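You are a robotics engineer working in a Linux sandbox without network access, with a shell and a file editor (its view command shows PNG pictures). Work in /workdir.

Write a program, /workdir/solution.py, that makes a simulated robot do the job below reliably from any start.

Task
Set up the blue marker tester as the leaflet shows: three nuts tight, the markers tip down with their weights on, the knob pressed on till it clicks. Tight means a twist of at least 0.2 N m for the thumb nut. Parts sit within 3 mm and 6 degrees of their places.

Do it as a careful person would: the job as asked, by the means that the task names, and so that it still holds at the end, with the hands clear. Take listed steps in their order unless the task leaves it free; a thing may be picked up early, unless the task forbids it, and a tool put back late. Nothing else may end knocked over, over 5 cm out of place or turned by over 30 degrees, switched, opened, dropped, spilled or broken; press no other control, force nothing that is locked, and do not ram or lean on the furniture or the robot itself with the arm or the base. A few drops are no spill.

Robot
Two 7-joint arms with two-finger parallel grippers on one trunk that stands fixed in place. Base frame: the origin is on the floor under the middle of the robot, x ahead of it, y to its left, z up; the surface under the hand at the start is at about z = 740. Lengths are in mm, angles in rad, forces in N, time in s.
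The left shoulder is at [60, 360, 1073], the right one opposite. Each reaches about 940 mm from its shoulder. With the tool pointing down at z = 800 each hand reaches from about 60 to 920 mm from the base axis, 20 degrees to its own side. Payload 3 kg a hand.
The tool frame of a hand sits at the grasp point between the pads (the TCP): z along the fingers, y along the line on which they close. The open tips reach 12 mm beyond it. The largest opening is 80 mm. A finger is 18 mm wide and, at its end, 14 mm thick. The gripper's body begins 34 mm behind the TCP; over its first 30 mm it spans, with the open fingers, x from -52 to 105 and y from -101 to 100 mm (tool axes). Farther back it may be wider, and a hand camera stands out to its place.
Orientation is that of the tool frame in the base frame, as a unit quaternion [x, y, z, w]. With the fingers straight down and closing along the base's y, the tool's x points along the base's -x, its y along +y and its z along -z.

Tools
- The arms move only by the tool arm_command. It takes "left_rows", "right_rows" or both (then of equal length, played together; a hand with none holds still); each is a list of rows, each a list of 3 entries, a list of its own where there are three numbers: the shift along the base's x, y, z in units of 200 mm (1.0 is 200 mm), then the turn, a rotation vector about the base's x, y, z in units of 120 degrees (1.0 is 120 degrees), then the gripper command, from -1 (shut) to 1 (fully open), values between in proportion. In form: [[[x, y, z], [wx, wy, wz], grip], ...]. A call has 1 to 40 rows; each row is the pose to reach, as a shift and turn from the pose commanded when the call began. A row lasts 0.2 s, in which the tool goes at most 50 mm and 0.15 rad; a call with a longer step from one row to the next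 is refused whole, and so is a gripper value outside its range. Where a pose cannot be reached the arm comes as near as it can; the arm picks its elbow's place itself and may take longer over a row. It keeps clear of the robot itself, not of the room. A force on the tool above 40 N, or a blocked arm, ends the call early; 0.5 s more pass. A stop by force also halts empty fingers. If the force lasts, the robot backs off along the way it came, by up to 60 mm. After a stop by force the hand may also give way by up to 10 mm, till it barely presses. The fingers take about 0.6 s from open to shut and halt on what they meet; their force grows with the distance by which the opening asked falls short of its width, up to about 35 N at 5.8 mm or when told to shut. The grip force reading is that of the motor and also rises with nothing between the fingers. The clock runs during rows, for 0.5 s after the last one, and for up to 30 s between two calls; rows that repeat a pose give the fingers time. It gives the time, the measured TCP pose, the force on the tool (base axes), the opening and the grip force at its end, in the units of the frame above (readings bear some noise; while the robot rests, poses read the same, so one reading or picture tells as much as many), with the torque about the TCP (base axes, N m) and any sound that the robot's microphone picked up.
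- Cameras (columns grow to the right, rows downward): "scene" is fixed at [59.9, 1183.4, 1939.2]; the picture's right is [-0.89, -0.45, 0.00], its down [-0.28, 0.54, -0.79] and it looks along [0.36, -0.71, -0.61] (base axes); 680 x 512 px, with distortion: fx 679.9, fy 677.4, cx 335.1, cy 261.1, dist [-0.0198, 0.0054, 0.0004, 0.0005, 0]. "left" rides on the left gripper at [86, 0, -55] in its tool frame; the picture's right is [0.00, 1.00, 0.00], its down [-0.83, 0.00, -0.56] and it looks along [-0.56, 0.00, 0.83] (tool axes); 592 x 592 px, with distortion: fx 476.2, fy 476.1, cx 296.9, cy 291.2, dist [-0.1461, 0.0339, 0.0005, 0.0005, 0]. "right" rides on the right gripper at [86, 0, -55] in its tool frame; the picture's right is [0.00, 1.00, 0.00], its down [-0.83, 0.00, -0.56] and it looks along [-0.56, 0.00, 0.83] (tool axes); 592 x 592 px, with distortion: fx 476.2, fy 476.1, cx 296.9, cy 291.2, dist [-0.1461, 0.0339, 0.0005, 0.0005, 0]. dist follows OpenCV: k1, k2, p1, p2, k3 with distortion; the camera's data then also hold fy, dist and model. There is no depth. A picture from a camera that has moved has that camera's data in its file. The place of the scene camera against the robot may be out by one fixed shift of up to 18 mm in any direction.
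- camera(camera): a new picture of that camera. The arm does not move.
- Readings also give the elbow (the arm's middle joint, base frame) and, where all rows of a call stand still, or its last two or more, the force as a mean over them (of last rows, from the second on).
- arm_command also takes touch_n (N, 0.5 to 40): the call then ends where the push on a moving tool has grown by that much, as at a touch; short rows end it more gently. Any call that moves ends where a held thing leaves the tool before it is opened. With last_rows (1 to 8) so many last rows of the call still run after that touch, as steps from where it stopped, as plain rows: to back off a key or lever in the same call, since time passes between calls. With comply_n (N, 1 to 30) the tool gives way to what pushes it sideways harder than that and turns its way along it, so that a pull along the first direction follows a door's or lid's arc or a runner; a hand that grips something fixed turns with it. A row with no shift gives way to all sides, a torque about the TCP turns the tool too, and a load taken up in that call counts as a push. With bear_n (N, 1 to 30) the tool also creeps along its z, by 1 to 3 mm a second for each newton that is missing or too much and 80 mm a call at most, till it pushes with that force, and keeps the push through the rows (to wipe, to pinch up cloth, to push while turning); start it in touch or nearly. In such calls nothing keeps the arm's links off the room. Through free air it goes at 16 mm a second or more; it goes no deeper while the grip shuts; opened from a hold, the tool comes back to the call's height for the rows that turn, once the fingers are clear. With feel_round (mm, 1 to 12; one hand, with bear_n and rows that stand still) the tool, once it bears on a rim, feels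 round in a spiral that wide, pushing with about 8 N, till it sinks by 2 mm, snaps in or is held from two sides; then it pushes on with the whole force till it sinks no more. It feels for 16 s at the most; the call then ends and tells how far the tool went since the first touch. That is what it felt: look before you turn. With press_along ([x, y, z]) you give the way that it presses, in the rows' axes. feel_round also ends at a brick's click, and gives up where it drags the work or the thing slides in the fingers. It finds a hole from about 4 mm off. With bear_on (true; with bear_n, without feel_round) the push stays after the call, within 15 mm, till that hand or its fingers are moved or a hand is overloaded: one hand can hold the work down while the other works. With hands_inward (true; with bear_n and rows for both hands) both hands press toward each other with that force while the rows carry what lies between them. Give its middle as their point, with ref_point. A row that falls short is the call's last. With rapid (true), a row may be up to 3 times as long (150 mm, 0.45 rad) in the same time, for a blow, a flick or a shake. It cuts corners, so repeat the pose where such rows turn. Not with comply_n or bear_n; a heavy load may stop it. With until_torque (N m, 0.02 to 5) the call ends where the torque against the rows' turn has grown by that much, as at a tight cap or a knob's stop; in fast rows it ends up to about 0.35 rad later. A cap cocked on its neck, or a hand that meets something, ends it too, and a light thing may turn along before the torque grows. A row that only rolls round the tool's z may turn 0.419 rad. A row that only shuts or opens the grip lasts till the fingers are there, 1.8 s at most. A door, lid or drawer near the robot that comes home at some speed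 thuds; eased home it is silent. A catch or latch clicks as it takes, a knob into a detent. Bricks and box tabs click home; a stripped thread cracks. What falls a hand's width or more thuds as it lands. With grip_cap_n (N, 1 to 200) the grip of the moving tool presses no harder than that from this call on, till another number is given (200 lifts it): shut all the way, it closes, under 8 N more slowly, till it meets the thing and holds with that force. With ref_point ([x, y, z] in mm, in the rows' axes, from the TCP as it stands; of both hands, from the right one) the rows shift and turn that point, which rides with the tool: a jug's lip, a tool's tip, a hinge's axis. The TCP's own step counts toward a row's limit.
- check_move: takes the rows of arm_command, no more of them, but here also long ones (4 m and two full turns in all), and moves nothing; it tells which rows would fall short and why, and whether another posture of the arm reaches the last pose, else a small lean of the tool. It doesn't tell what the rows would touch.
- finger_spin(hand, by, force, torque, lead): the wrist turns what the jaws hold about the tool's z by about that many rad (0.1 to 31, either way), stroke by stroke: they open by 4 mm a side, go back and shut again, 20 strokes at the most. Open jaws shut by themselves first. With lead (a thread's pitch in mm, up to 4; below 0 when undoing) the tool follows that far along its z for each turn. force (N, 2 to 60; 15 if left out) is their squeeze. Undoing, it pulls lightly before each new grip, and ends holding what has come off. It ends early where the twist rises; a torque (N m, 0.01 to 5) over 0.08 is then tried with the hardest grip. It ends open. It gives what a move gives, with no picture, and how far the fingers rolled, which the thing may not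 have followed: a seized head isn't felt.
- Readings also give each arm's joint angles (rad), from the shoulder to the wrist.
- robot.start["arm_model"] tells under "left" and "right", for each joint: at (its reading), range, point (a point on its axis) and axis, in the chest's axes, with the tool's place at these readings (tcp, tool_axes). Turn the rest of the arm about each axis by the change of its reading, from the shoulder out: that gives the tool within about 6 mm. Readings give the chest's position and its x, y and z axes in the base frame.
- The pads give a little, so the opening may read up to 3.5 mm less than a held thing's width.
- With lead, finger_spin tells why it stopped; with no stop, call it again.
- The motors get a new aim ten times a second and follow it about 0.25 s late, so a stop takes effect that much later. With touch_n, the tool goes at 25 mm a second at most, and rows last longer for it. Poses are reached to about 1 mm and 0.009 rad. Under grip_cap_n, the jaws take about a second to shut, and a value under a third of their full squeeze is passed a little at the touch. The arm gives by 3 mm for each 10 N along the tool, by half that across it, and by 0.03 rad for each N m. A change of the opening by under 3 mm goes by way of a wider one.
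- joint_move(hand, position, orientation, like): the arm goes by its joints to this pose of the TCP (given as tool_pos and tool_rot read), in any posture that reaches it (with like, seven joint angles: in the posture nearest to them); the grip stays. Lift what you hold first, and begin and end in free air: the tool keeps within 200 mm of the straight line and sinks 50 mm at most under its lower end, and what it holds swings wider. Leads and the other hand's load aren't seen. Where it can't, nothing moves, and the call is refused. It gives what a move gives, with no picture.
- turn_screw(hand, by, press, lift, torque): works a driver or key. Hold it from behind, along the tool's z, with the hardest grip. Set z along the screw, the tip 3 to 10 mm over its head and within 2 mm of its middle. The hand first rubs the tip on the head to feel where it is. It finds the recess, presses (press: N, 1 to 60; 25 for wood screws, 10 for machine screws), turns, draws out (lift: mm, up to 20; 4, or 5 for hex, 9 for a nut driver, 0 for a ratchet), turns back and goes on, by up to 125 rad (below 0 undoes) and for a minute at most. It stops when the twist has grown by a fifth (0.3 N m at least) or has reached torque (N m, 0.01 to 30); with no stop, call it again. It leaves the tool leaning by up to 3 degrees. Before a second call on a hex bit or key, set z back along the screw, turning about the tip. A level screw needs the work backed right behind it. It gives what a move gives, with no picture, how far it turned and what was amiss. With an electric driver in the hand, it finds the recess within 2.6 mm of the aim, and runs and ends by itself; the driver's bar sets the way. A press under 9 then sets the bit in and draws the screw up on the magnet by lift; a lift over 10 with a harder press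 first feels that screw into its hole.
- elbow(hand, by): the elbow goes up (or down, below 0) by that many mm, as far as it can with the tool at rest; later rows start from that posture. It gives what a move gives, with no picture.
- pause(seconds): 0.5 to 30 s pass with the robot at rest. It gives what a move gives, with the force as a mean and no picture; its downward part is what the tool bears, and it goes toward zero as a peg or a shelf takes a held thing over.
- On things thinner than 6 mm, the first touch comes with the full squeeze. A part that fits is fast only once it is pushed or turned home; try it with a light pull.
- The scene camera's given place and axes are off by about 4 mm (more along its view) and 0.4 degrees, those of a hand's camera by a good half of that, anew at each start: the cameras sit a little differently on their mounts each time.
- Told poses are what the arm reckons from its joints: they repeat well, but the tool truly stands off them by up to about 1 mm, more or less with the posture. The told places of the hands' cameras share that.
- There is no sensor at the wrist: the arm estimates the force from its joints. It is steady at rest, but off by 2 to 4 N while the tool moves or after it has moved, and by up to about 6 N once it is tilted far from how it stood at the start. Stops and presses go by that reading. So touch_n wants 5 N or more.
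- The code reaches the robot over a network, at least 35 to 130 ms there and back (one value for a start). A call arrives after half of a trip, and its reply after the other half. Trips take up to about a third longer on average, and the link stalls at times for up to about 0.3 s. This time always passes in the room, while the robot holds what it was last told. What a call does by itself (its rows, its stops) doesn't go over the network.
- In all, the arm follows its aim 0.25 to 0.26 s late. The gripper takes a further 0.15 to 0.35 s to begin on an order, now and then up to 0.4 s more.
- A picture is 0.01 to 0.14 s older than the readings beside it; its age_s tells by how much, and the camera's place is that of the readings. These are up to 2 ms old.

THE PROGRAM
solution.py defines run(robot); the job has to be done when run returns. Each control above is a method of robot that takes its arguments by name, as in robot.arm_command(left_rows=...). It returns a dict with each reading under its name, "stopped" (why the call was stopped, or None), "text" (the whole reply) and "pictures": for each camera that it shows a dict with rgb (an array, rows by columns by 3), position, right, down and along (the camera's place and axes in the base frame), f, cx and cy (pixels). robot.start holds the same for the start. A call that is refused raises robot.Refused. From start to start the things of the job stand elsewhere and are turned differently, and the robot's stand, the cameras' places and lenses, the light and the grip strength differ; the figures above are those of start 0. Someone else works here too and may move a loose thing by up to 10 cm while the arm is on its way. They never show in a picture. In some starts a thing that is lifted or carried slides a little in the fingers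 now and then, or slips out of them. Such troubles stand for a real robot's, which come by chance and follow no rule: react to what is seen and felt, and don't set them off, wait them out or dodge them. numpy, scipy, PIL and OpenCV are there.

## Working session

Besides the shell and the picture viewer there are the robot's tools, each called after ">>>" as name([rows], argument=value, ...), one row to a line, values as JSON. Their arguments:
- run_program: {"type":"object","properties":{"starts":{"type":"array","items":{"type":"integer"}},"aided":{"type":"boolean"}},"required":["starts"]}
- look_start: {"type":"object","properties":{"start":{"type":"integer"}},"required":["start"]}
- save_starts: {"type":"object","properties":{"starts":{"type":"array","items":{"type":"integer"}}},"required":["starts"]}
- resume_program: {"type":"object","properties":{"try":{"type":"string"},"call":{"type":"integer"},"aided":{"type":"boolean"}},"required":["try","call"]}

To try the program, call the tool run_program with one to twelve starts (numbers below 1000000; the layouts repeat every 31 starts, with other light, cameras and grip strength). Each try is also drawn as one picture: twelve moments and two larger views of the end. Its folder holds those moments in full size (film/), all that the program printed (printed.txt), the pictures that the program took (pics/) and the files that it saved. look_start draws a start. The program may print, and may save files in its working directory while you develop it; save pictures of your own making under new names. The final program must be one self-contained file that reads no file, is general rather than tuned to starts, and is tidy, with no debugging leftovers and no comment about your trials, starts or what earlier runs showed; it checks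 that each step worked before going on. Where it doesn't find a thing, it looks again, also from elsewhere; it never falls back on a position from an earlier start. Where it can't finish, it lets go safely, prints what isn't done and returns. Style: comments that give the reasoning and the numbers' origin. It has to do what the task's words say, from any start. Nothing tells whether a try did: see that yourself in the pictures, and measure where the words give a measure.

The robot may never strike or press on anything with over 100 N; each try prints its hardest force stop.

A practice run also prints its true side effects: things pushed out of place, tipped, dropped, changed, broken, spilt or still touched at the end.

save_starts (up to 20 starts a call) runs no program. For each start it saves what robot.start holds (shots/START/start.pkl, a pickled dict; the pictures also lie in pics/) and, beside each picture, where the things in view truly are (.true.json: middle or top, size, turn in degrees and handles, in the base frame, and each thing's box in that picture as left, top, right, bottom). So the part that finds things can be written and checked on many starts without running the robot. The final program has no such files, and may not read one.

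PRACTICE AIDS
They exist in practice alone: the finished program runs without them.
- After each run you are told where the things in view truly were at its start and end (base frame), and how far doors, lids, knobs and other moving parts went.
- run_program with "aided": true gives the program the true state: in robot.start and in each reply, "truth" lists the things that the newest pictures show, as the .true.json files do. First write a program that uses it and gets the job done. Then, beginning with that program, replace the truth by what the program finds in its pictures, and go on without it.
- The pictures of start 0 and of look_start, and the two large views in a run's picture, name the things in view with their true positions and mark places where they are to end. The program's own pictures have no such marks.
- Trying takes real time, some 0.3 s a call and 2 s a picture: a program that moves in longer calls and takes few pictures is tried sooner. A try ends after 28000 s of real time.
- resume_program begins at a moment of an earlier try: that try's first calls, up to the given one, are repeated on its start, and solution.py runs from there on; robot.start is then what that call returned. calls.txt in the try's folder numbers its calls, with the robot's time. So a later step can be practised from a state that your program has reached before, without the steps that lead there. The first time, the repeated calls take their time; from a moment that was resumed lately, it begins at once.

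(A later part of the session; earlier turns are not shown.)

>>> run_program(starts=[274,250,251,254,256,258,259,260,263,265,267,269])

```text
start 274: the program ran to its end; ended at 1184 s after 551 calls; force stops 0; side effects: none; picture: runs/046_start274/film.png
truly, at the start (base frame, mm): thrust ring middle [843.0, 218.0, 745.0], turned 157.0 degrees; test disc middle [710.0, -332.0, 750.0], turned -163.0 degrees; pillar middle [720.0, 166.0, 785.0], turned -90.0 degrees; pillar middle [720.0, 120.0, 785.0], turned -90.0 degrees; bridge bar middle [556.0, -151.0, 745.0], turned -86.0 degrees; guide bush middle [672.0, 37.0, 755.0], turned -176.0 degrees; test marker middle [770.0, 118.0, 820.0], turned -90.0 degrees; load weight middle [469.0, 38.0, 754.0], turned -72.0 degrees; guide bush middle [740.0, 288.0, 755.0], turned -160.0 degrees; test marker middle [770.0, 72.0, 820.0], turned -90.0 degrees; load weight middle [433.0, -157.0, 754.0], turned 171.0 degrees; guide bush middle [578.0, 6.0, 755.0], turned 9.0 degrees; test marker middle [768.0, 166.0, 820.0], turned -90.0 degrees; load weight middle [583.0, 94.0, 764.0], turned -157.0 degrees; thumb nut middle [523.0, 11.0, 747.0], turned 5.0 degrees; thumb nut middle [453.0, 167.0, 747.0], turned -56.0 degrees
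truly, at the end (base frame, mm): test disc middle [700.0, -90.0, 800.0], turned -149.0 degrees; pillar middle [742.0, -178.0, 815.0], turned 128.0 degrees; bridge bar middle [742.0, -90.0, 855.0], turned -90.0 degrees; guide bush middle [742.0, -130.0, 859.0], turned 175.0 degrees; test marker middle [741.0, -49.0, 862.0], turned -36.0 degrees; guide bush middle [741.0, -90.0, 859.0], turned 79.0 degrees; test marker middle [741.0, -90.0, 862.0], turned -100.0 degrees; guide bush middle [741.0, -50.0, 859.0], turned 47.0 degrees; test marker middle [742.0, -129.0, 862.0], turned -83.0 degrees; thumb nut middle [700.0, -90.0, 817.0], turned 5.0 degrees; thumb nut middle [742.0, -178.0, 867.0], turned -116.0 degrees; speed knob middle [642.0, -172.0, 789.0], turned 102.0 degrees; ink core middle [590.0, -454.0, 794.0], turned -90.0 degrees; marker barrel middle [590.0, -502.0, 790.0], turned -90.0 degrees; ink core middle [640.0, -454.0, 794.0], turned -90.0 degrees; marker barrel middle [640.0, -502.0, 790.0], turned -90.0 degrees
t110 c50 RAKE bush [672.3  36.9 755. ]
t883 c372 G c -0.1 -0.1
t968 c419 Looking again: the marker slipped out of the left hand.
t1015 c447 G c -0.1 -0.1 | t -0.5 -0.1 | t -0.1 -0.4
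t1062 c474 G c -0.1 -0.2 | t -0.5 -0.1 | t -0.2 -0.4 | t -0.4 +0.2
t1145 c528 G c -0.1 -0.2 | t -0.7 -0.1 w -1.2 +1.5 =1.9 | t -0.4 -0.4 w -3.0 -0.8 =3.1 | t -0.5 +0.1 w -0.3 +2.0 =2.0
t1178 c550 G c -0.1 -0.2 | t -0.6 -0.2 w -1.2 +1.6 =2.0 | t +0.2 -0.6 w -2.5 +0.5 =2.5 | t -0.4 +0.0 w -0.5 +2.1 =2.1
t1184 c551 The tester is set up.

start 250: the program ran to its end; ended at 936 s after 456 calls; force stops 0; side effects: none; picture: runs/046_start250/film.png
truly, at the start (base frame, mm): thrust ring middle [597.0, -195.0, 745.0], turned -85.0 degrees; test disc middle [724.0, -423.0, 750.0], turned 173.0 degrees; pillar middle [734.0, 15.0, 785.0], turned -91.0 degrees; pillar middle [734.0, -31.0, 785.0], turned -91.0 degrees; bridge bar middle [458.0, -334.0, 745.0], turned 113.0 degrees; guide bush middle [609.0, -12.0, 765.0], turned -49.0 degrees; test marker middle [784.0, -33.0, 820.0], turned -91.0 degrees; load weight middle [426.0, -129.0, 754.0], turned -37.0 degrees; guide bush middle [439.0, -327.0, 765.0], turned 134.0 degrees; test marker middle [783.0, -79.0, 820.0], turned -91.0 degrees; load weight middle [512.0, -12.0, 754.0], turned -163.0 degrees; guide bush middle [617.0, 112.0, 755.0], turned 50.0 degrees; test marker middle [783.0, 14.0, 820.0], turned -91.0 degrees; load weight middle [546.0, -376.0, 754.0], turned -8.0 degrees; thumb nut middle [560.0, -304.0, 747.0], turned -150.0 degrees; thumb nut middle [494.0, -194.0, 747.0], turned 170.0 degrees
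truly, at the end (base frame, mm): thrust ring middle [700.0, -240.0, 785.0], turned -32.0 degrees; test disc middle [700.0, -240.0, 800.0], turned -157.0 degrees; pillar middle [743.0, -328.0, 815.0], turned -163.0 degrees; pillar middle [742.0, -152.0, 815.0], turned 164.0 degrees; bridge bar middle [742.0, -239.0, 855.0], turned 90.0 degrees; guide bush middle [743.0, -240.0, 859.0], turned -57.0 degrees; test marker middle [742.0, -200.0, 862.0], turned -109.0 degrees; load weight middle [742.0, -282.0, 928.0], turned -51.0 degrees; guide bush middle [742.0, -200.0, 859.0], turned 142.0 degrees; test marker middle [742.0, -240.0, 862.0], turned -98.0 degrees; load weight middle [743.0, -242.0, 928.0], turned 174.0 degrees; guide bush middle [742.0, -280.0, 859.0], turned 33.0 degrees; test marker middle [742.0, -280.0, 862.0], turned -76.0 degrees; load weight middle [741.0, -202.0, 928.0], turned 8.0 degrees; thumb nut middle [700.0, -240.0, 817.0], turned -167.0 degrees; thumb nut middle [742.0, -328.0, 867.0], turned 132.0 degrees
t740 c326 G c +0.3 +0.6
t849 c401 G c +0.4 +0.8 | t +0.5 +0.6 | t +0.2 +0.6 | t -0.2 +0.8
t931 c455 G c +0.4 +0.8 | t +0.6 +0.7 w -0.6 -2.0 =2.1 | t +0.2 +0.7 w +0.7 -1.7 =1.8 | t -0.2 +0.9 w -0.3 -2.3 =2.4
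t936 c456 The tester is set up.

start 251: the program ran to its end; ended at 1168 s after 518 calls; force stops 0; side effects: none; picture: runs/046_start251/film.png
truly, at the start (base frame, mm): thrust ring middle [848.0, 254.0, 745.0], turned -127.0 degrees; test disc middle [689.0, -320.0, 750.0], turned -29.0 degrees; pillar middle [725.0, 163.0, 785.0], turned -89.0 degrees; pillar middle [726.0, 117.0, 785.0], turned -89.0 degrees; bridge bar middle [567.0, -105.0, 745.0], turned -88.0 degrees; guide bush middle [754.0, 257.0, 755.0], turned 50.0 degrees; test marker middle [776.0, 117.0, 820.0], turned -89.0 degrees; load weight middle [644.0, 290.0, 754.0], turned -103.0 degrees; guide bush middle [513.0, -123.0, 753.0], turned 98.0 degrees; test marker middle [777.0, 71.0, 820.0], turned -89.0 degrees; load weight middle [429.0, 24.0, 754.0], turned 102.0 degrees; guide bush middle [634.0, 220.0, 753.0], turned -5.0 degrees; test marker middle [773.0, 164.0, 820.0], turned -89.0 degrees; load weight middle [584.0, 175.0, 764.0], turned 61.0 degrees; thumb nut middle [437.0, 98.0, 747.0], turned 2.0 degrees; thumb nut middle [591.0, -19.0, 752.0], turned 137.0 degrees
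truly, at the end (base frame, mm): test disc middle [700.0, -89.0, 800.0], turned 2.0 degrees; pillar middle [742.0, -178.0, 815.0], turned -45.0 degrees; pillar middle [742.0, -2.0, 815.0], turned -16.0 degrees; bridge bar middle [742.0, -89.0, 855.0], turned -90.0 degrees; guide bush middle [742.0, -50.0, 859.0], turned 44.0 degrees; test marker middle [741.0, -50.0, 862.0], turned -37.0 degrees; load weight middle [741.0, -131.0, 928.0], turned 168.0 degrees; guide bush middle [742.0, -89.0, 859.0], turned -112.0 degrees; test marker middle [741.0, -89.0, 862.0], turned -91.0 degrees; load weight middle [740.0, -89.0, 928.0], turned 88.0 degrees; guide bush middle [742.0, -130.0, 859.0], turned -29.0 degrees; test marker middle [742.0, -130.0, 862.0], turned -37.0 degrees; load weight middle [740.0, -50.0, 928.0], turned 98.0 degrees; thumb nut middle [742.0, -2.0, 867.0], turned -40.0 degrees; thumb nut middle [700.0, -90.0, 817.0], turned 158.0 degrees; thumb nut middle [742.0, -178.0, 867.0], turned -49.0 degrees
t914 c374 G c +0.3 +0.2
t1037 c443 G c +0.3 +0.2 | t -0.0 +0.1 | t -0.1 -0.5 | t -0.2 +0.1
t1037 c443 RESEAT the blue marker
t1064 c461 G c +0.3 +0.3 | t -0.0 +0.1 | t +0.6 +0.3 | t -0.2 +0.2
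t1162 c517 G c +0.3 +0.3 | t -0.0 +0.1 w -1.7 -0.7 =1.8 | t +0.4 +0.3 w -1.9 +0.5 =2.0 | t -0.1 +0.2 w -1.2 -1.8 =2.2
t1168 c518 The tester is set up.

start 254: the program ran to its end; ended at 127 s after 56 calls; force stops 0; side effects: none; picture: runs/046_start254/film.png
truly, at the start (base frame, mm): thrust ring middle [627.0, 2.0, 752.0], turned -111.0 degrees; test disc middle [715.0, -320.0, 750.0], turned 21.0 degrees; pillar middle [770.0, 166.0, 785.0], turned -90.0 degrees; pillar middle [770.0, 120.0, 785.0], turned -90.0 degrees; bridge bar middle [599.0, -75.0, 745.0], turned -93.0 degrees; guide bush middle [486.0, 3.0, 755.0], turned 37.0 degrees; test marker middle [820.0, 122.0, 820.0], turned -90.0 degrees; load weight middle [723.0, 39.0, 760.0], turned -90.0 degrees; guide bush middle [729.0, 240.0, 755.0], turned -40.0 degrees; test marker middle [820.0, 74.0, 820.0], turned -90.0 degrees; load weight middle [532.0, 99.0, 754.0], turned 142.0 degrees; guide bush middle [556.0, 70.0, 753.0], turned -87.0 degrees; test marker middle [819.0, 167.0, 820.0], turned -90.0 degrees; load weight middle [514.0, -89.0, 754.0], turned 168.0 degrees; thumb nut middle [679.0, 277.0, 747.0], turned -11.0 degrees; thumb nut middle [580.0, 157.0, 753.0], turned 87.0 degrees
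truly, at the end (base frame, mm): thrust ring middle [627.0, 2.0, 752.0], turned -111.0 degrees; test disc middle [715.0, -320.0, 750.0], turned 21.0 degrees; pillar middle [770.0, 166.0, 785.0], turned -90.0 degrees; pillar middle [770.0, 120.0, 785.0], turned -90.0 degrees; bridge bar middle [599.0, -75.0, 745.0], turned -93.0 degrees; guide bush middle [486.0, 3.0, 755.0], turned 37.0 degrees; test marker middle [820.0, 122.0, 820.0], turned -90.0 degrees; load weight middle [723.0, 39.0, 760.0], turned -90.0 degrees; guide bush middle [729.0, 240.0, 755.0], turned -40.0 degrees; test marker middle [820.0, 74.0, 820.0], turned -90.0 degrees; load weight middle [480.0, 168.0, 754.0], turned 135.0 degrees; guide bush middle [526.0, 70.0, 755.0], turned 81.0 degrees; test marker middle [819.0, 167.0, 820.0], turned -90.0 degrees; load weight middle [514.0, -89.0, 754.0], turned 168.0 degrees; thumb nut middle [679.0, 277.0, 747.0], turned -11.0 degrees; thumb nut middle [580.0, 157.0, 753.0], turned 87.0 degrees
t116 c47 Looking again: the right arm fell short of its aim by 16 mm.
t117 c48 Looking again: the right arm fell short of its aim by 597 mm.
t118 c49 Looking again: the right arm fell short of its aim by 581 mm.
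t119 c50 Looking again: the right arm fell short of its aim by 566 mm.
t120 c51 Looking again: the right arm fell short of its aim by 552 mm.
t120 c52 Looking again: the right arm fell short of its aim by 537 mm.
t121 c53 Looking again: the right arm fell short of its aim by 524 mm.
t122 c54 Looking again: the right arm fell short of its aim by 511 mm.
t127 c56 Not done: the knob, the thrust ring, the disc, the nut on the spindle, the left pillar, the right pillar, the bar, the left nut, the right nut, the left bush, the middle bush, the right bush, the blac

start 256: the program ran to its end; ended at 1342 s after 603 calls; force stops 0; side effects: none; picture: runs/046_start256/film.png
truly, at the start (base frame, mm): thrust ring middle [482.0, 135.0, 745.0], turned -179.0 degrees; test disc middle [728.0, -323.0, 750.0], turned -98.0 degrees; pillar middle [720.0, 166.0, 785.0], turned -90.0 degrees; pillar middle [720.0, 120.0, 785.0], turned -90.0 degrees; bridge bar middle [568.0, -126.0, 745.0], turned -82.0 degrees; guide bush middle [723.0, 39.0, 755.0], turned -175.0 degrees; test marker middle [770.0, 119.0, 820.0], turned -90.0 degrees; load weight middle [650.0, 65.0, 764.0], turned 168.0 degrees; guide bush middle [516.0, 26.0, 755.0], turned 104.0 degrees; test marker middle [770.0, 73.0, 820.0], turned -90.0 degrees; load weight middle [643.0, 240.0, 754.0], turned -154.0 degrees; guide bush middle [419.0, -59.0, 755.0], turned -177.0 degrees; test marker middle [768.0, 166.0, 820.0], turned -90.0 degrees; load weight middle [831.0, 206.0, 754.0], turned 114.0 degrees; thumb nut middle [560.0, -98.0, 757.0], turned 177.0 degrees; thumb nut middle [723.0, 301.0, 747.0], turned -78.0 degrees
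truly, at the end (base frame, mm): test disc middle [700.0, -90.0, 800.0], turned 29.0 degrees; pillar middle [742.0, -177.0, 815.0], turned 172.0 degrees; bridge bar middle [742.0, -89.0, 855.0], turned -90.0 degrees; guide bush middle [742.0, -129.0, 859.0], turned 155.0 degrees; test marker middle [741.0, -50.0, 862.0], turned -38.0 degrees; load weight middle [741.0, -50.0, 928.0], turned 153.0 degrees; guide bush middle [742.0, -50.0, 859.0], turned 108.0 degrees; test marker middle [741.0, -90.0, 862.0], turned -98.0 degrees; guide bush middle [742.0, -90.0, 859.0], turned 169.0 degrees; test marker middle [742.0, -130.0, 862.0], turned -38.0 degrees; load weight middle [741.0, -92.0, 928.0], turned 158.0 degrees; thumb nut middle [700.0, -90.0, 817.0], turned 164.0 degrees; thumb nut middle [742.0, -178.0, 867.0], turned 76.0 degrees; thumb nut middle [742.0, -2.0, 867.0], turned 47.0 degrees; speed knob middle [642.0, -172.0, 789.0], turned 176.0 degrees; ink core middle [590.0, -454.0, 794.0], turned -90.0 degrees
t102 c47 RAKE bush [722.6  38.8 755. ]
t288 c131 Looking again: the disc is not where it was.
t798 c329 Looking again: the nut slipped out of the right hand.
t1108 c475 G c +0.0 +0.4
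t1236 c546 G c +0.0 +0.6 | t -0.3 +0.6 | t -0.1 +0.6 | t -0.1 +0.4
t1336 c602 G c +0.0 +0.5 | t -0.2 +0.4 w -1.4 -0.6 =1.6 | t -0.1 +0.6 w -1.0 -2.1 =2.4 | t -0.2 +0.3 w +0.2 -0.3 =0.4
t1342 c603 The tester is set up.

start 258: the program ran to its end; ended at 1322 s after 618 calls; force stops 0; side effects: none; picture: runs/046_start258/film.png
truly, at the start (base frame, mm): thrust ring middle [628.0, -46.0, 745.0], turned 167.0 degrees; test disc middle [738.0, -322.0, 750.0], turned -142.0 degrees; pillar middle [770.0, 116.0, 785.0], turned -90.0 degrees; pillar middle [770.0, 70.0, 785.0], turned -90.0 degrees; bridge bar middle [517.0, -242.0, 745.0], turned -61.0 degrees; guide bush middle [529.0, -49.0, 755.0], turned -102.0 degrees; test marker middle [820.0, 68.0, 820.0], turned -90.0 degrees; load weight middle [844.0, 206.0, 754.0], turned -18.0 degrees; guide bush middle [729.0, 204.0, 755.0], turned -79.0 degrees; test marker middle [820.0, 22.0, 820.0], turned -90.0 degrees; load weight middle [432.0, 8.0, 754.0], turned -76.0 degrees; guide bush middle [652.0, 194.0, 755.0], turned -151.0 degrees; test marker middle [818.0, 116.0, 820.0], turned -90.0 degrees; load weight middle [502.0, -317.0, 753.0], turned 133.0 degrees; thumb nut middle [552.0, 224.0, 747.0], turned 106.0 degrees; thumb nut middle [497.0, 36.0, 747.0], turned 79.0 degrees
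truly, at the end (base frame, mm): test disc middle [750.0, -141.0, 800.0], turned -136.0 degrees; pillar middle [792.0, -228.0, 815.0], turned -19.0 degrees; pillar middle [792.0, -52.0, 815.0], turned -21.0 degrees; bridge bar middle [792.0, -140.0, 855.0], turned -90.0 degrees; guide bush middle [792.0, -100.0, 859.0], turned -114.0 degrees; test marker middle [791.0, -100.0, 862.0], turned -46.0 degrees; load weight middle [790.0, -141.0, 928.0], turned -10.0 degrees; guide bush middle [792.0, -180.0, 859.0], turned -108.0 degrees; test marker middle [792.0, -140.0, 862.0], turned -68.0 degrees; load weight middle [790.0, -101.0, 928.0], turned -121.0 degrees; guide bush middle [792.0, -140.0, 859.0], turned -141.0 degrees; test marker middle [791.0, -180.0, 862.0], turned -61.0 degrees; load weight middle [790.0, -181.0, 928.0], turned 159.0 degrees; thumb nut middle [792.0, -228.0, 867.0], turned 66.0 degrees; thumb nut middle [792.0, -52.0, 867.0], turned 34.0 degrees; thumb nut middle [750.0, -140.0, 817.0], turned 26.0 degrees
t538 c212 Looking again: the nut slipped out of the right hand.
t846 c348 G c +0.3 +0.2
t973 c420 G c +0.3 +0.2 | t +0.1 +0.6 | t +0.9 -0.2 | t +0.6 -0.3
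t1157 c519 G c +0.3 +0.2 | t +0.0 +0.5 w -2.2 -1.2 =2.5 | t +0.6 -0.2 w -2.4 +1.2 =2.7 | t +0.5 -0.3 w -1.3 +2.6 =3.0
t1240 c573 G c +0.3 +0.2 | t +0.2 +0.4 w -2.2 -1.3 =2.5 | t +0.7 -0.4 w -1.7 +2.0 =2.6 | t +0.5 -0.5 w -2.3 -0.6 =2.4
t1280 c595 G c +0.4 +0.2 | t +0.3 +0.5 w -2.1 -1.4 =2.5 | t +0.6 -0.2 w -1.2 -2.7 =2.9 | t +0.5 -0.4 w -2.2 -0.5 =2.3
t1316 c617 G c +0.4 +0.1 | t +0.3 +0.4 w -2.1 -1.4 =2.5 | t +0.9 -0.1 w -2.1 -0.7 =2.2 | t +0.6 -0.5 w -2.2 -0.6 =2.3
t1322 c618 The tester is set up.

start 259: the program ran to its end; ended at 1182 s after 555 calls; force stops 0; side effects: none; picture: runs/046_start259/film.png
truly, at the start (base frame, mm): thrust ring middle [856.0, 108.0, 745.0], turned -22.0 degrees; test disc middle [714.0, -442.0, 750.0], turned -95.0 degrees; pillar middle [720.0, 66.0, 785.0], turned -90.0 degrees; pillar middle [720.0, 20.0, 785.0], turned -90.0 degrees; bridge bar middle [560.0, -190.0, 745.0], turned -90.0 degrees; guide bush middle [650.0, 36.0, 765.0], turned 137.0 degrees; test marker middle [770.0, 18.0, 820.0], turned -90.0 degrees; load weight middle [546.0, 26.0, 764.0], turned -153.0 degrees; guide bush middle [502.0, -305.0, 755.0], turned 109.0 degrees; test marker middle [770.0, -28.0, 820.0], turned -90.0 degrees; load weight middle [799.0, 194.0, 754.0], turned -46.0 degrees; guide bush middle [500.0, -119.0, 755.0], turned 142.0 degrees; test marker middle [768.0, 66.0, 820.0], turned -90.0 degrees; load weight middle [602.0, -154.0, 754.0], turned -53.0 degrees; thumb nut middle [440.0, -129.0, 747.0], turned 1.0 degrees; thumb nut middle [487.0, -176.0, 747.0], turned 178.0 degrees
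truly, at the end (base frame, mm): test disc middle [700.0, -190.0, 800.0], turned 31.0 degrees; pillar middle [742.0, -278.0, 815.0], turned -165.0 degrees; pillar middle [742.0, -102.0, 815.0], turned 164.0 degrees; bridge bar middle [742.0, -189.0, 855.0], turned -90.0 degrees; guide bush middle [742.0, -230.0, 859.0], turned 147.0 degrees; test marker middle [741.0, -150.0, 862.0], turned -105.0 degrees; load weight middle [743.0, -192.0, 928.0], turned -146.0 degrees; guide bush middle [742.0, -190.0, 859.0], turned 115.0 degrees; test marker middle [742.0, -191.0, 862.0], turned -143.0 degrees; load weight middle [742.0, -232.0, 928.0], turned -167.0 degrees; guide bush middle [741.0, -150.0, 859.0], turned 131.0 degrees; test marker middle [742.0, -231.0, 862.0], turned -72.0 degrees; load weight middle [740.0, -151.0, 928.0], turned 96.0 degrees; thumb nut middle [742.0, -102.0, 867.0], turned -8.0 degrees; thumb nut middle [700.0, -190.0, 817.0], turned 147.0 degrees; thumb nut middle [742.0, -278.0, 867.0], turned 30.0 degrees
t24 c20 RAKE ring [855.6 108.7 745. ]
t135 c59 Looking again: the bar is not where it was.
t881 c376 G c +0.1 +0.5
t985 c441 G c +0.1 +0.6 | t -0.1 +0.5 | t -0.4 +0.7 | t -0.8 +0.6
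t1111 c510 G c +0.1 +0.6 | t -0.3 +0.5 w -2.6 -1.3 =2.9 | t -0.4 +0.9 w +0.4 -2.3 =2.3 | t -0.8 +0.7 w -0.4 -1.4 =1.5
t1143 c532 G c +0.1 +0.6 | t -0.2 +0.5 w -2.6 -1.0 =2.8 | t -0.4 +0.9 w +0.7 -2.3 =2.4 | t -0.8 +0.6 w -0.2 -1.5 =1.5
t1176 c554 G c +0.1 +0.6 | t -0.1 +0.5 w -2.3 -0.7 =2.4 | t -0.3 +1.0 w +0.8 -2.3 =2.4 | t -0.8 +0.6 w +0.3 -1.5 =1.5
t1182 c555 The tester is set up.

start 260: the program ran to its end; ended at 1529 s after 692 calls; force stops 0; side effects: none; picture: runs/046_start260/film.png
truly, at the start (base frame, mm): thrust ring middle [612.0, 45.0, 745.0], turned 76.0 degrees; test disc middle [704.0, -259.0, 750.0], turned 75.0 degrees; pillar middle [770.0, 216.0, 785.0], turned -90.0 degrees; pillar middle [770.0, 170.0, 785.0], turned -90.0 degrees; bridge bar middle [557.0, -79.0, 745.0], turned 36.0 degrees; guide bush middle [825.0, 284.0, 755.0], turned 173.0 degrees; test marker middle [820.0, 169.0, 820.0], turned -90.0 degrees; load weight middle [562.0, 12.0, 754.0], turned 98.0 degrees; guide bush middle [629.0, -111.0, 755.0], turned -151.0 degrees; test marker middle [820.0, 123.0, 820.0], turned -90.0 degrees; load weight middle [519.0, 104.0, 754.0], turned 170.0 degrees; guide bush middle [665.0, 270.0, 753.0], turned 0.0 degrees; test marker middle [818.0, 216.0, 820.0], turned -90.0 degrees; load weight middle [845.0, 75.0, 754.0], turned -41.0 degrees; thumb nut middle [477.0, 204.0, 747.0], turned 71.0 degrees; thumb nut middle [702.0, 115.0, 757.0], turned -5.0 degrees
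truly, at the end (base frame, mm): test disc middle [750.0, -40.0, 800.0], turned 97.0 degrees; pillar middle [792.0, -128.0, 815.0], turned -83.0 degrees; pillar middle [792.0, 48.0, 815.0], turned -107.0 degrees; bridge bar middle [792.0, -39.0, 855.0], turned 90.0 degrees; guide bush middle [792.0, -40.0, 859.0], turned 165.0 degrees; test marker middle [792.0, 0.0, 862.0], turned -17.0 degrees; load weight middle [791.0, -2.0, 928.0], turned 121.0 degrees; guide bush middle [792.0, 0.0, 859.0], turned -175.0 degrees; test marker middle [792.0, -40.0, 862.0], turned -54.0 degrees; load weight middle [791.0, -42.0, 928.0], turned 140.0 degrees; guide bush middle [793.0, -80.0, 859.0], turned 11.0 degrees; test marker middle [793.0, -80.0, 862.0], turned -45.0 degrees; load weight middle [793.0, -82.0, 928.0], turned -77.0 degrees; thumb nut middle [792.0, 48.0, 867.0], turned 66.0 degrees; thumb nut middle [750.0, -40.0, 817.0], turned -52.0 degrees; thumb nut middle [792.0, -128.0, 867.0], turned -98.0 degrees
t25 c20 RAKE weight [845.8  74.8 754. ]
t1089 c447 G c +0.7 +0.2
t1211 c516 G c +0.7 +0.4 | t +0.1 +1.5 | t +0.9 +1.4 | t +1.1 +0.8
t1211 c516 RESEAT the black marker
t1248 c540 RESEAT the blue marker
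t1286 c563 G c +0.6 +0.6 | t +1.3 +1.2 | t +0.7 +1.3 | t +0.9 +0.7
t1286 c563 RESEAT the black marker
t1323 c583 G c +0.5 +0.9 | t +0.5 +1.9 | t +0.9 +1.4 | t +1.0 +1.0
t1323 c583 RESEAT the black marker
t1358 c601 G c +0.5 +1.0 | t +0.4 +1.7 | t +0.8 +1.3 | t +0.8 +0.9
t1428 c641 Looking again: the weight is not where it was.
t1482 c667 G c +0.6 +1.2 | t +0.2 +1.8 w -0.6 -1.8 =2.0 | t +0.6 +1.4 w -1.2 -1.6 =2.0 | t +0.9 +0.9
t1523 c691 G c +0.5 +1.2 | t +0.4 +1.7 w -1.0 -1.7 =2.0 | t +0.8 +1.3 w -1.3 -1.6 =2.1 | t +0.9 +1.0 w +1.0 -1.9 =2.2
t1529 c692 The tester is set up.

start 263: the program ran to its end; ended at 1565 s after 720 calls; force stops 0; side effects: none; picture: runs/046_start263/film.png
truly, at the start (base frame, mm): thrust ring middle [800.0, 71.0, 748.0], turned -168.0 degrees; test disc middle [493.0, -210.0, 750.0], turned 21.0 degrees; pillar middle [733.0, 256.0, 785.0], turned -92.0 degrees; pillar middle [731.0, 210.0, 785.0], turned -92.0 degrees; bridge bar middle [501.0, -68.0, 745.0], turned 176.0 degrees; guide bush middle [591.0, 354.0, 755.0], turned -142.0 degrees; test marker middle [781.0, 207.0, 820.0], turned -92.0 degrees; load weight middle [514.0, 129.0, 754.0], turned -28.0 degrees; guide bush middle [603.0, -81.0, 765.0], turned -89.0 degrees; test marker middle [780.0, 161.0, 820.0], turned -92.0 degrees; guide bush middle [707.0, 163.0, 765.0], turned -161.0 degrees; test marker middle [781.0, 254.0, 820.0], turned -92.0 degrees; load weight middle [651.0, 341.0, 754.0], turned -98.0 degrees; thumb nut middle [501.0, 271.0, 747.0], turned -137.0 degrees; thumb nut middle [542.0, 2.0, 747.0], turned 154.0 degrees; thumb nut middle [528.0, 70.0, 747.0], turned 168.0 degrees
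truly, at the end (base frame, mm): test disc middle [700.0, 10.0, 800.0], turned 50.0 degrees; pillar middle [742.0, -78.0, 815.0], turned -75.0 degrees; pillar middle [742.0, 98.0, 815.0], turned -165.0 degrees; bridge bar middle [742.0, 10.0, 855.0], turned -90.0 degrees; guide bush middle [742.0, -30.0, 859.0], turned -171.0 degrees; test marker middle [742.0, 49.0, 862.0], turned -46.0 degrees; load weight middle [741.0, 48.0, 928.0], turned -28.0 degrees; guide bush middle [743.0, 10.0, 859.0], turned 7.0 degrees; test marker middle [743.0, 9.0, 862.0], turned -51.0 degrees; load weight middle [743.0, 8.0, 928.0], turned -44.0 degrees; guide bush middle [742.0, 50.0, 859.0], turned 141.0 degrees; test marker middle [742.0, -31.0, 862.0], turned -127.0 degrees; load weight middle [742.0, -32.0, 928.0], turned -121.0 degrees; thumb nut middle [742.0, -78.0, 867.0], turned 171.0 degrees; thumb nut middle [700.0, 10.0, 817.0], turned 167.0 degrees; thumb nut middle [742.0, 98.0, 867.0], turned 165.0 degrees
t134 c65 Looking again: no ring is to be seen.
t157 c84 RAKE ring [800.8  70.2 748.7]
t306 c137 Looking again: the ring slipped out of the right hand.
t370 c167 Looking again: the ring slipped out of the right hand.
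t431 c197 Looking again: the ring slipped out of the right hand.
t489 c227 Looking again: the ring slipped out of the right hand.
t541 c253 Looking again: the ring is not where it was.
t903 c408 Looking again: the nut slipped out of the left hand.
t1321 c572 G c +0.2 +0.5
t1430 c641 G c +0.1 +0.6 | t -0.1 +0.9 | t +0.3 +1.2 | t -0.2 +0.8
t1525 c697 G c +0.2 +0.7 | t -0.2 +0.9 w -0.6 -1.7 =1.8 | t +0.3 +1.3 w +1.0 -2.6 =2.8 | t +0.1 +0.9 w +0.3 -1.5 =1.6
t1559 c719 G c +0.2 +0.6 | t -0.2 +0.9 w -0.6 -1.8 =1.9 | t +0.3 +1.3 w +1.0 -2.1 =2.4 | t +0.2 +1.0 w +0.2 -1.5 =1.6
t1565 c720 The tester is set up.

start 265: the program ran to its end; ended at 1459 s after 668 calls; force stops 0; side effects: none; picture: runs/046_start265/film.png
truly, at the start (base frame, mm): thrust ring middle [592.0, 224.0, 745.0], turned -50.0 degrees; test disc middle [707.0, -376.0, 750.0], turned 87.0 degrees; pillar middle [720.0, 116.0, 785.0], turned -90.0 degrees; pillar middle [720.0, 70.0, 785.0], turned -90.0 degrees; bridge bar middle [554.0, -256.0, 745.0], turned -93.0 degrees; guide bush middle [647.0, 190.0, 755.0], turned -52.0 degrees; test marker middle [770.0, 70.0, 820.0], turned -90.0 degrees; load weight middle [469.0, -119.0, 754.0], turned -62.0 degrees; guide bush middle [513.0, 159.0, 755.0], turned 180.0 degrees; test marker middle [770.0, 24.0, 820.0], turned -90.0 degrees; load weight middle [527.0, -44.0, 754.0], turned 49.0 degrees; guide bush middle [567.0, -266.0, 765.0], turned -19.0 degrees; test marker middle [768.0, 116.0, 820.0], turned -90.0 degrees; load weight middle [703.0, -13.0, 760.0], turned -156.0 degrees; thumb nut middle [460.0, 37.0, 747.0], turned -146.0 degrees; thumb nut middle [427.0, -54.0, 747.0], turned -67.0 degrees
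truly, at the end (base frame, mm): test disc middle [700.0, -140.0, 800.0], turned 101.0 degrees; pillar middle [742.0, -228.0, 815.0], turned 112.0 degrees; pillar middle [742.0, -52.0, 815.0], turned -112.0 degrees; bridge bar middle [742.0, -140.0, 855.0], turned -90.0 degrees; guide bush middle [742.0, -100.0, 859.0], turned -37.0 degrees; test marker middle [742.0, -101.0, 862.0], turned -90.0 degrees; load weight middle [741.0, -183.0, 928.0], turned -91.0 degrees; guide bush middle [742.0, -180.0, 859.0], turned 147.0 degrees; test marker middle [742.0, -141.0, 862.0], turned -89.0 degrees; load weight middle [741.0, -102.0, 928.0], turned 79.0 degrees; guide bush middle [742.0, -140.0, 859.0], turned -13.0 degrees; test marker middle [742.0, -181.0, 862.0], turned -75.0 degrees; load weight middle [741.0, -142.0, 928.0], turned 130.0 degrees; thumb nut middle [742.0, -228.0, 867.0], turned 154.0 degrees; thumb nut middle [742.0, -52.0, 867.0], turned -105.0 degrees; thumb nut middle [700.0, -140.0, 817.0], turned 81.0 degrees
t107 c47 RAKE weight [702.5 -12.7 759.1]
t268 c114 Looking again: the knob slipped out of the right hand.
t683 c285 Looking again: the pillar slipped out of the right hand.
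t1150 c482 G c +0.2 +0.5
t1264 c555 G c +0.2 +0.5 | t +0.5 +0.9 | t +0.1 +0.6 | t +0.0 +0.5
t1280 c563 Looking again: the weight slipped out of the right hand.
t1330 c591 G c +0.3 +0.5 | t +0.5 +0.8 | t +0.1 +0.5 | t +0.0 +0.5
t1417 c645 G c +0.3 +0.5 | t +0.4 +0.8 w -0.9 -1.9 =2.1 | t -0.1 +0.5 w -1.3 -1.6 =2.1 | t -0.1 +0.5 w +0.1 -2.9 =2.9
t1453 c667 G c +0.2 +0.5 | t +0.3 +0.9 w -0.9 -1.8 =2.1 | t +0.0 +0.6 w -1.4 -1.5 =2.1 | t +0.2 +0.8 w -0.6 -2.4 =2.5
t1459 c668 The tester is set up.

start 267: the program ran to its end; ended at 1762 s after 832 calls; force stops 0; side effects: none; picture: runs/046_start267/film.png
truly, at the start (base frame, mm): thrust ring middle [536.0, 98.0, 745.0], turned 175.0 degrees; test disc middle [666.0, -387.0, 750.0], turned -179.0 degrees; pillar middle [770.0, 116.0, 785.0], turned -90.0 degrees; pillar middle [770.0, 70.0, 785.0], turned -90.0 degrees; bridge bar middle [622.0, -197.0, 745.0], turned -81.0 degrees; guide bush middle [528.0, -88.0, 755.0], turned -128.0 degrees; test marker middle [820.0, 69.0, 820.0], turned -90.0 degrees; load weight middle [847.0, -22.0, 754.0], turned 168.0 degrees; guide bush middle [642.0, -140.0, 755.0], turned 176.0 degrees; test marker middle [820.0, 23.0, 820.0], turned -90.0 degrees; load weight middle [833.0, 232.0, 754.0], turned -150.0 degrees; guide bush middle [620.0, 100.0, 765.0], turned 107.0 degrees; test marker middle [818.0, 116.0, 820.0], turned -90.0 degrees; load weight middle [882.0, 150.0, 754.0], turned 145.0 degrees; thumb nut middle [668.0, 149.0, 752.0], turned -64.0 degrees; thumb nut middle [664.0, -286.0, 752.0], turned 171.0 degrees
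truly, at the end (base frame, mm): test disc middle [750.0, -140.0, 800.0], turned -60.0 degrees; pillar middle [792.0, -228.0, 815.0], turned -145.0 degrees; pillar middle [792.0, -52.0, 815.0], turned -157.0 degrees; bridge bar middle [793.0, -139.0, 855.0], turned -90.0 degrees; guide bush middle [792.0, -99.0, 859.0], turned -134.0 degrees; test marker middle [792.0, -100.0, 862.0], turned -37.0 degrees; load weight middle [794.0, -137.0, 928.0], turned 146.0 degrees; guide bush middle [793.0, -139.0, 859.0], turned 74.0 degrees; test marker middle [793.0, -139.0, 862.0], turned -70.0 degrees; load weight middle [790.0, -179.0, 928.0], turned -118.0 degrees; guide bush middle [792.0, -179.0, 859.0], turned 107.0 degrees; test marker middle [791.0, -179.0, 862.0], turned -60.0 degrees; load weight middle [790.0, -100.0, 928.0], turned 101.0 degrees; thumb nut middle [792.0, -228.0, 867.0], turned -119.0 degrees; thumb nut middle [792.0, -52.0, 867.0], turned 173.0 degrees; thumb nut middle [750.0, -140.0, 817.0], turned -99.0 degrees
t109 c45 Looking again: the nut slipped out of the right hand.
t220 c97 RAKE weight [847.9 -21.1 754. ]
t395 c173 Looking again: the ring is not where it was.
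t696 c293 Looking again: the pillar slipped out of the right hand.
t1056 c450 Looking again: the right nut doesn't go home.
t1310 c572 G c +0.6 +0.2
t1439 c649 G c +0.6 +0.3 | t +1.4 +0.8 | t +1.1 +0.3 | t +0.8 +0.5
t1439 c649 RESEAT the black marker
t1468 c667 G c +0.7 +0.3 | t +0.5 +0.2 | t +1.0 +0.4 | t +0.7 +0.6
t1548 c710 Looking again: the weight slipped out of the left hand.
t1601 c738 G c +0.6 +0.4 | t +0.2 +0.1 w -2.3 +2.4 =3.4 | t +1.0 +0.3 w +1.1 +2.0 =2.3 | t +0.8 +0.5
t1638 c762 G c +0.5 +0.4 | t +0.4 -0.7 w -1.6 +2.8 =3.2 | t +0.9 +0.3 w +1.1 +2.0 =2.3 | t +0.6 +0.5
t1662 c775 RESEAT the black marker
t1717 c809 G c +0.6 +0.4 | t -0.1 +0.6 w -1.8 -1.0 =2.1 | t +0.8 +0.3 w +1.1 +2.0 =2.4 | t +0.5 +0.5
t1756 c831 G c +0.5 +0.4 | t -0.3 +0.6 w -2.1 -1.0 =2.3 | t +0.6 +0.3 w +0.9 +2.1 =2.4 | t +0.4 +0.4 w -2.1 +0.0 =2.1
t1762 c832 The tester is set up.

start 269: the program ran to its end; ended at 1269 s after 589 calls; force stops 1, the hardest at 40 N; side effects: none; picture: runs/046_start269/film.png
truly, at the start (base frame, mm): thrust ring middle [557.0, -161.0, 755.0], turned -152.0 degrees; test disc middle [673.0, -423.0, 750.0], turned 147.0 degrees; pillar middle [720.0, 66.0, 785.0], turned -90.0 degrees; pillar middle [720.0, 20.0, 785.0], turned -90.0 degrees; bridge bar middle [560.0, -190.0, 745.0], turned -90.0 degrees; guide bush middle [731.0, 179.0, 755.0], turned -8.0 degrees; test marker middle [770.0, 18.0, 820.0], turned -90.0 degrees; load weight middle [606.0, -200.0, 754.0], turned -69.0 degrees; guide bush middle [605.0, -107.0, 755.0], turned 136.0 degrees; test marker middle [770.0, -28.0, 820.0], turned -90.0 degrees; load weight middle [575.0, 133.0, 754.0], turned 10.0 degrees; guide bush middle [857.0, 92.0, 755.0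], turned 104.0 degrees; test marker middle [768.0, 66.0, 820.0], turned -90.0 degrees; load weight middle [800.0, -212.0, 753.0], turned -45.0 degrees; thumb nut middle [450.0, -297.0, 747.0], turned -107.0 degrees; thumb nut middle [800.0, 135.0, 747.0], turned 168.0 degrees
truly, at the end (base frame, mm): test disc middle [700.0, -190.0, 800.0], turned 162.0 degrees; pillar middle [742.0, -278.0, 815.0], turned -164.0 degrees; pillar middle [742.0, -102.0, 815.0], turned 164.0 degrees; bridge bar middle [742.0, -190.0, 855.0], turned -90.0 degrees; guide bush middle [742.0, -189.0, 859.0], turned 44.0 degrees; test marker middle [742.0, -151.0, 862.0], turned -120.0 degrees; load weight middle [741.0, -152.0, 928.0], turned -10.0 degrees; guide bush middle [742.0, -150.0, 859.0], turned -163.0 degrees; test marker middle [741.0, -190.0, 862.0], turned -143.0 degrees; load weight middle [739.0, -190.0, 928.0], turned -20.0 degrees; guide bush middle [742.0, -230.0, 859.0], turned -166.0 degrees; test marker middle [741.0, -230.0, 862.0], turned 15.0 degrees; load weight middle [741.0, -232.0, 928.0], turned 71.0 degrees; thumb nut middle [742.0, -102.0, 867.0], turned -92.0 degrees; thumb nut middle [742.0, -278.0, 867.0], turned 142.0 degrees; thumb nut middle [700.0, -190.0, 817.0], turned -117.0 degrees
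t107 c48 RAKE weight [ 800.1 -212.3  753. ]
t718 c315 Looking again: the left arm met something: stopped in row 9 (left hand): the force on the tool passed its limit at 40 N (the readings are from after the stop); the commanded pose is now the measured o
t1040 c452 G c +0.1 +0.4
t1150 c521 G c +0.2 +0.5 | t +0.2 +0.0 | t -0.1 +0.6 | t -0.4 +0.2
t1262 c588 G c +0.2 +0.4 | t +0.3 -0.1 w -0.6 -1.8 =2.0 | t -0.1 +0.4 w -2.4 -0.4 =2.5 | t -0.4 +0.0 w -1.1 -1.9 =2.2
t1269 c589 The tester is set up.
```

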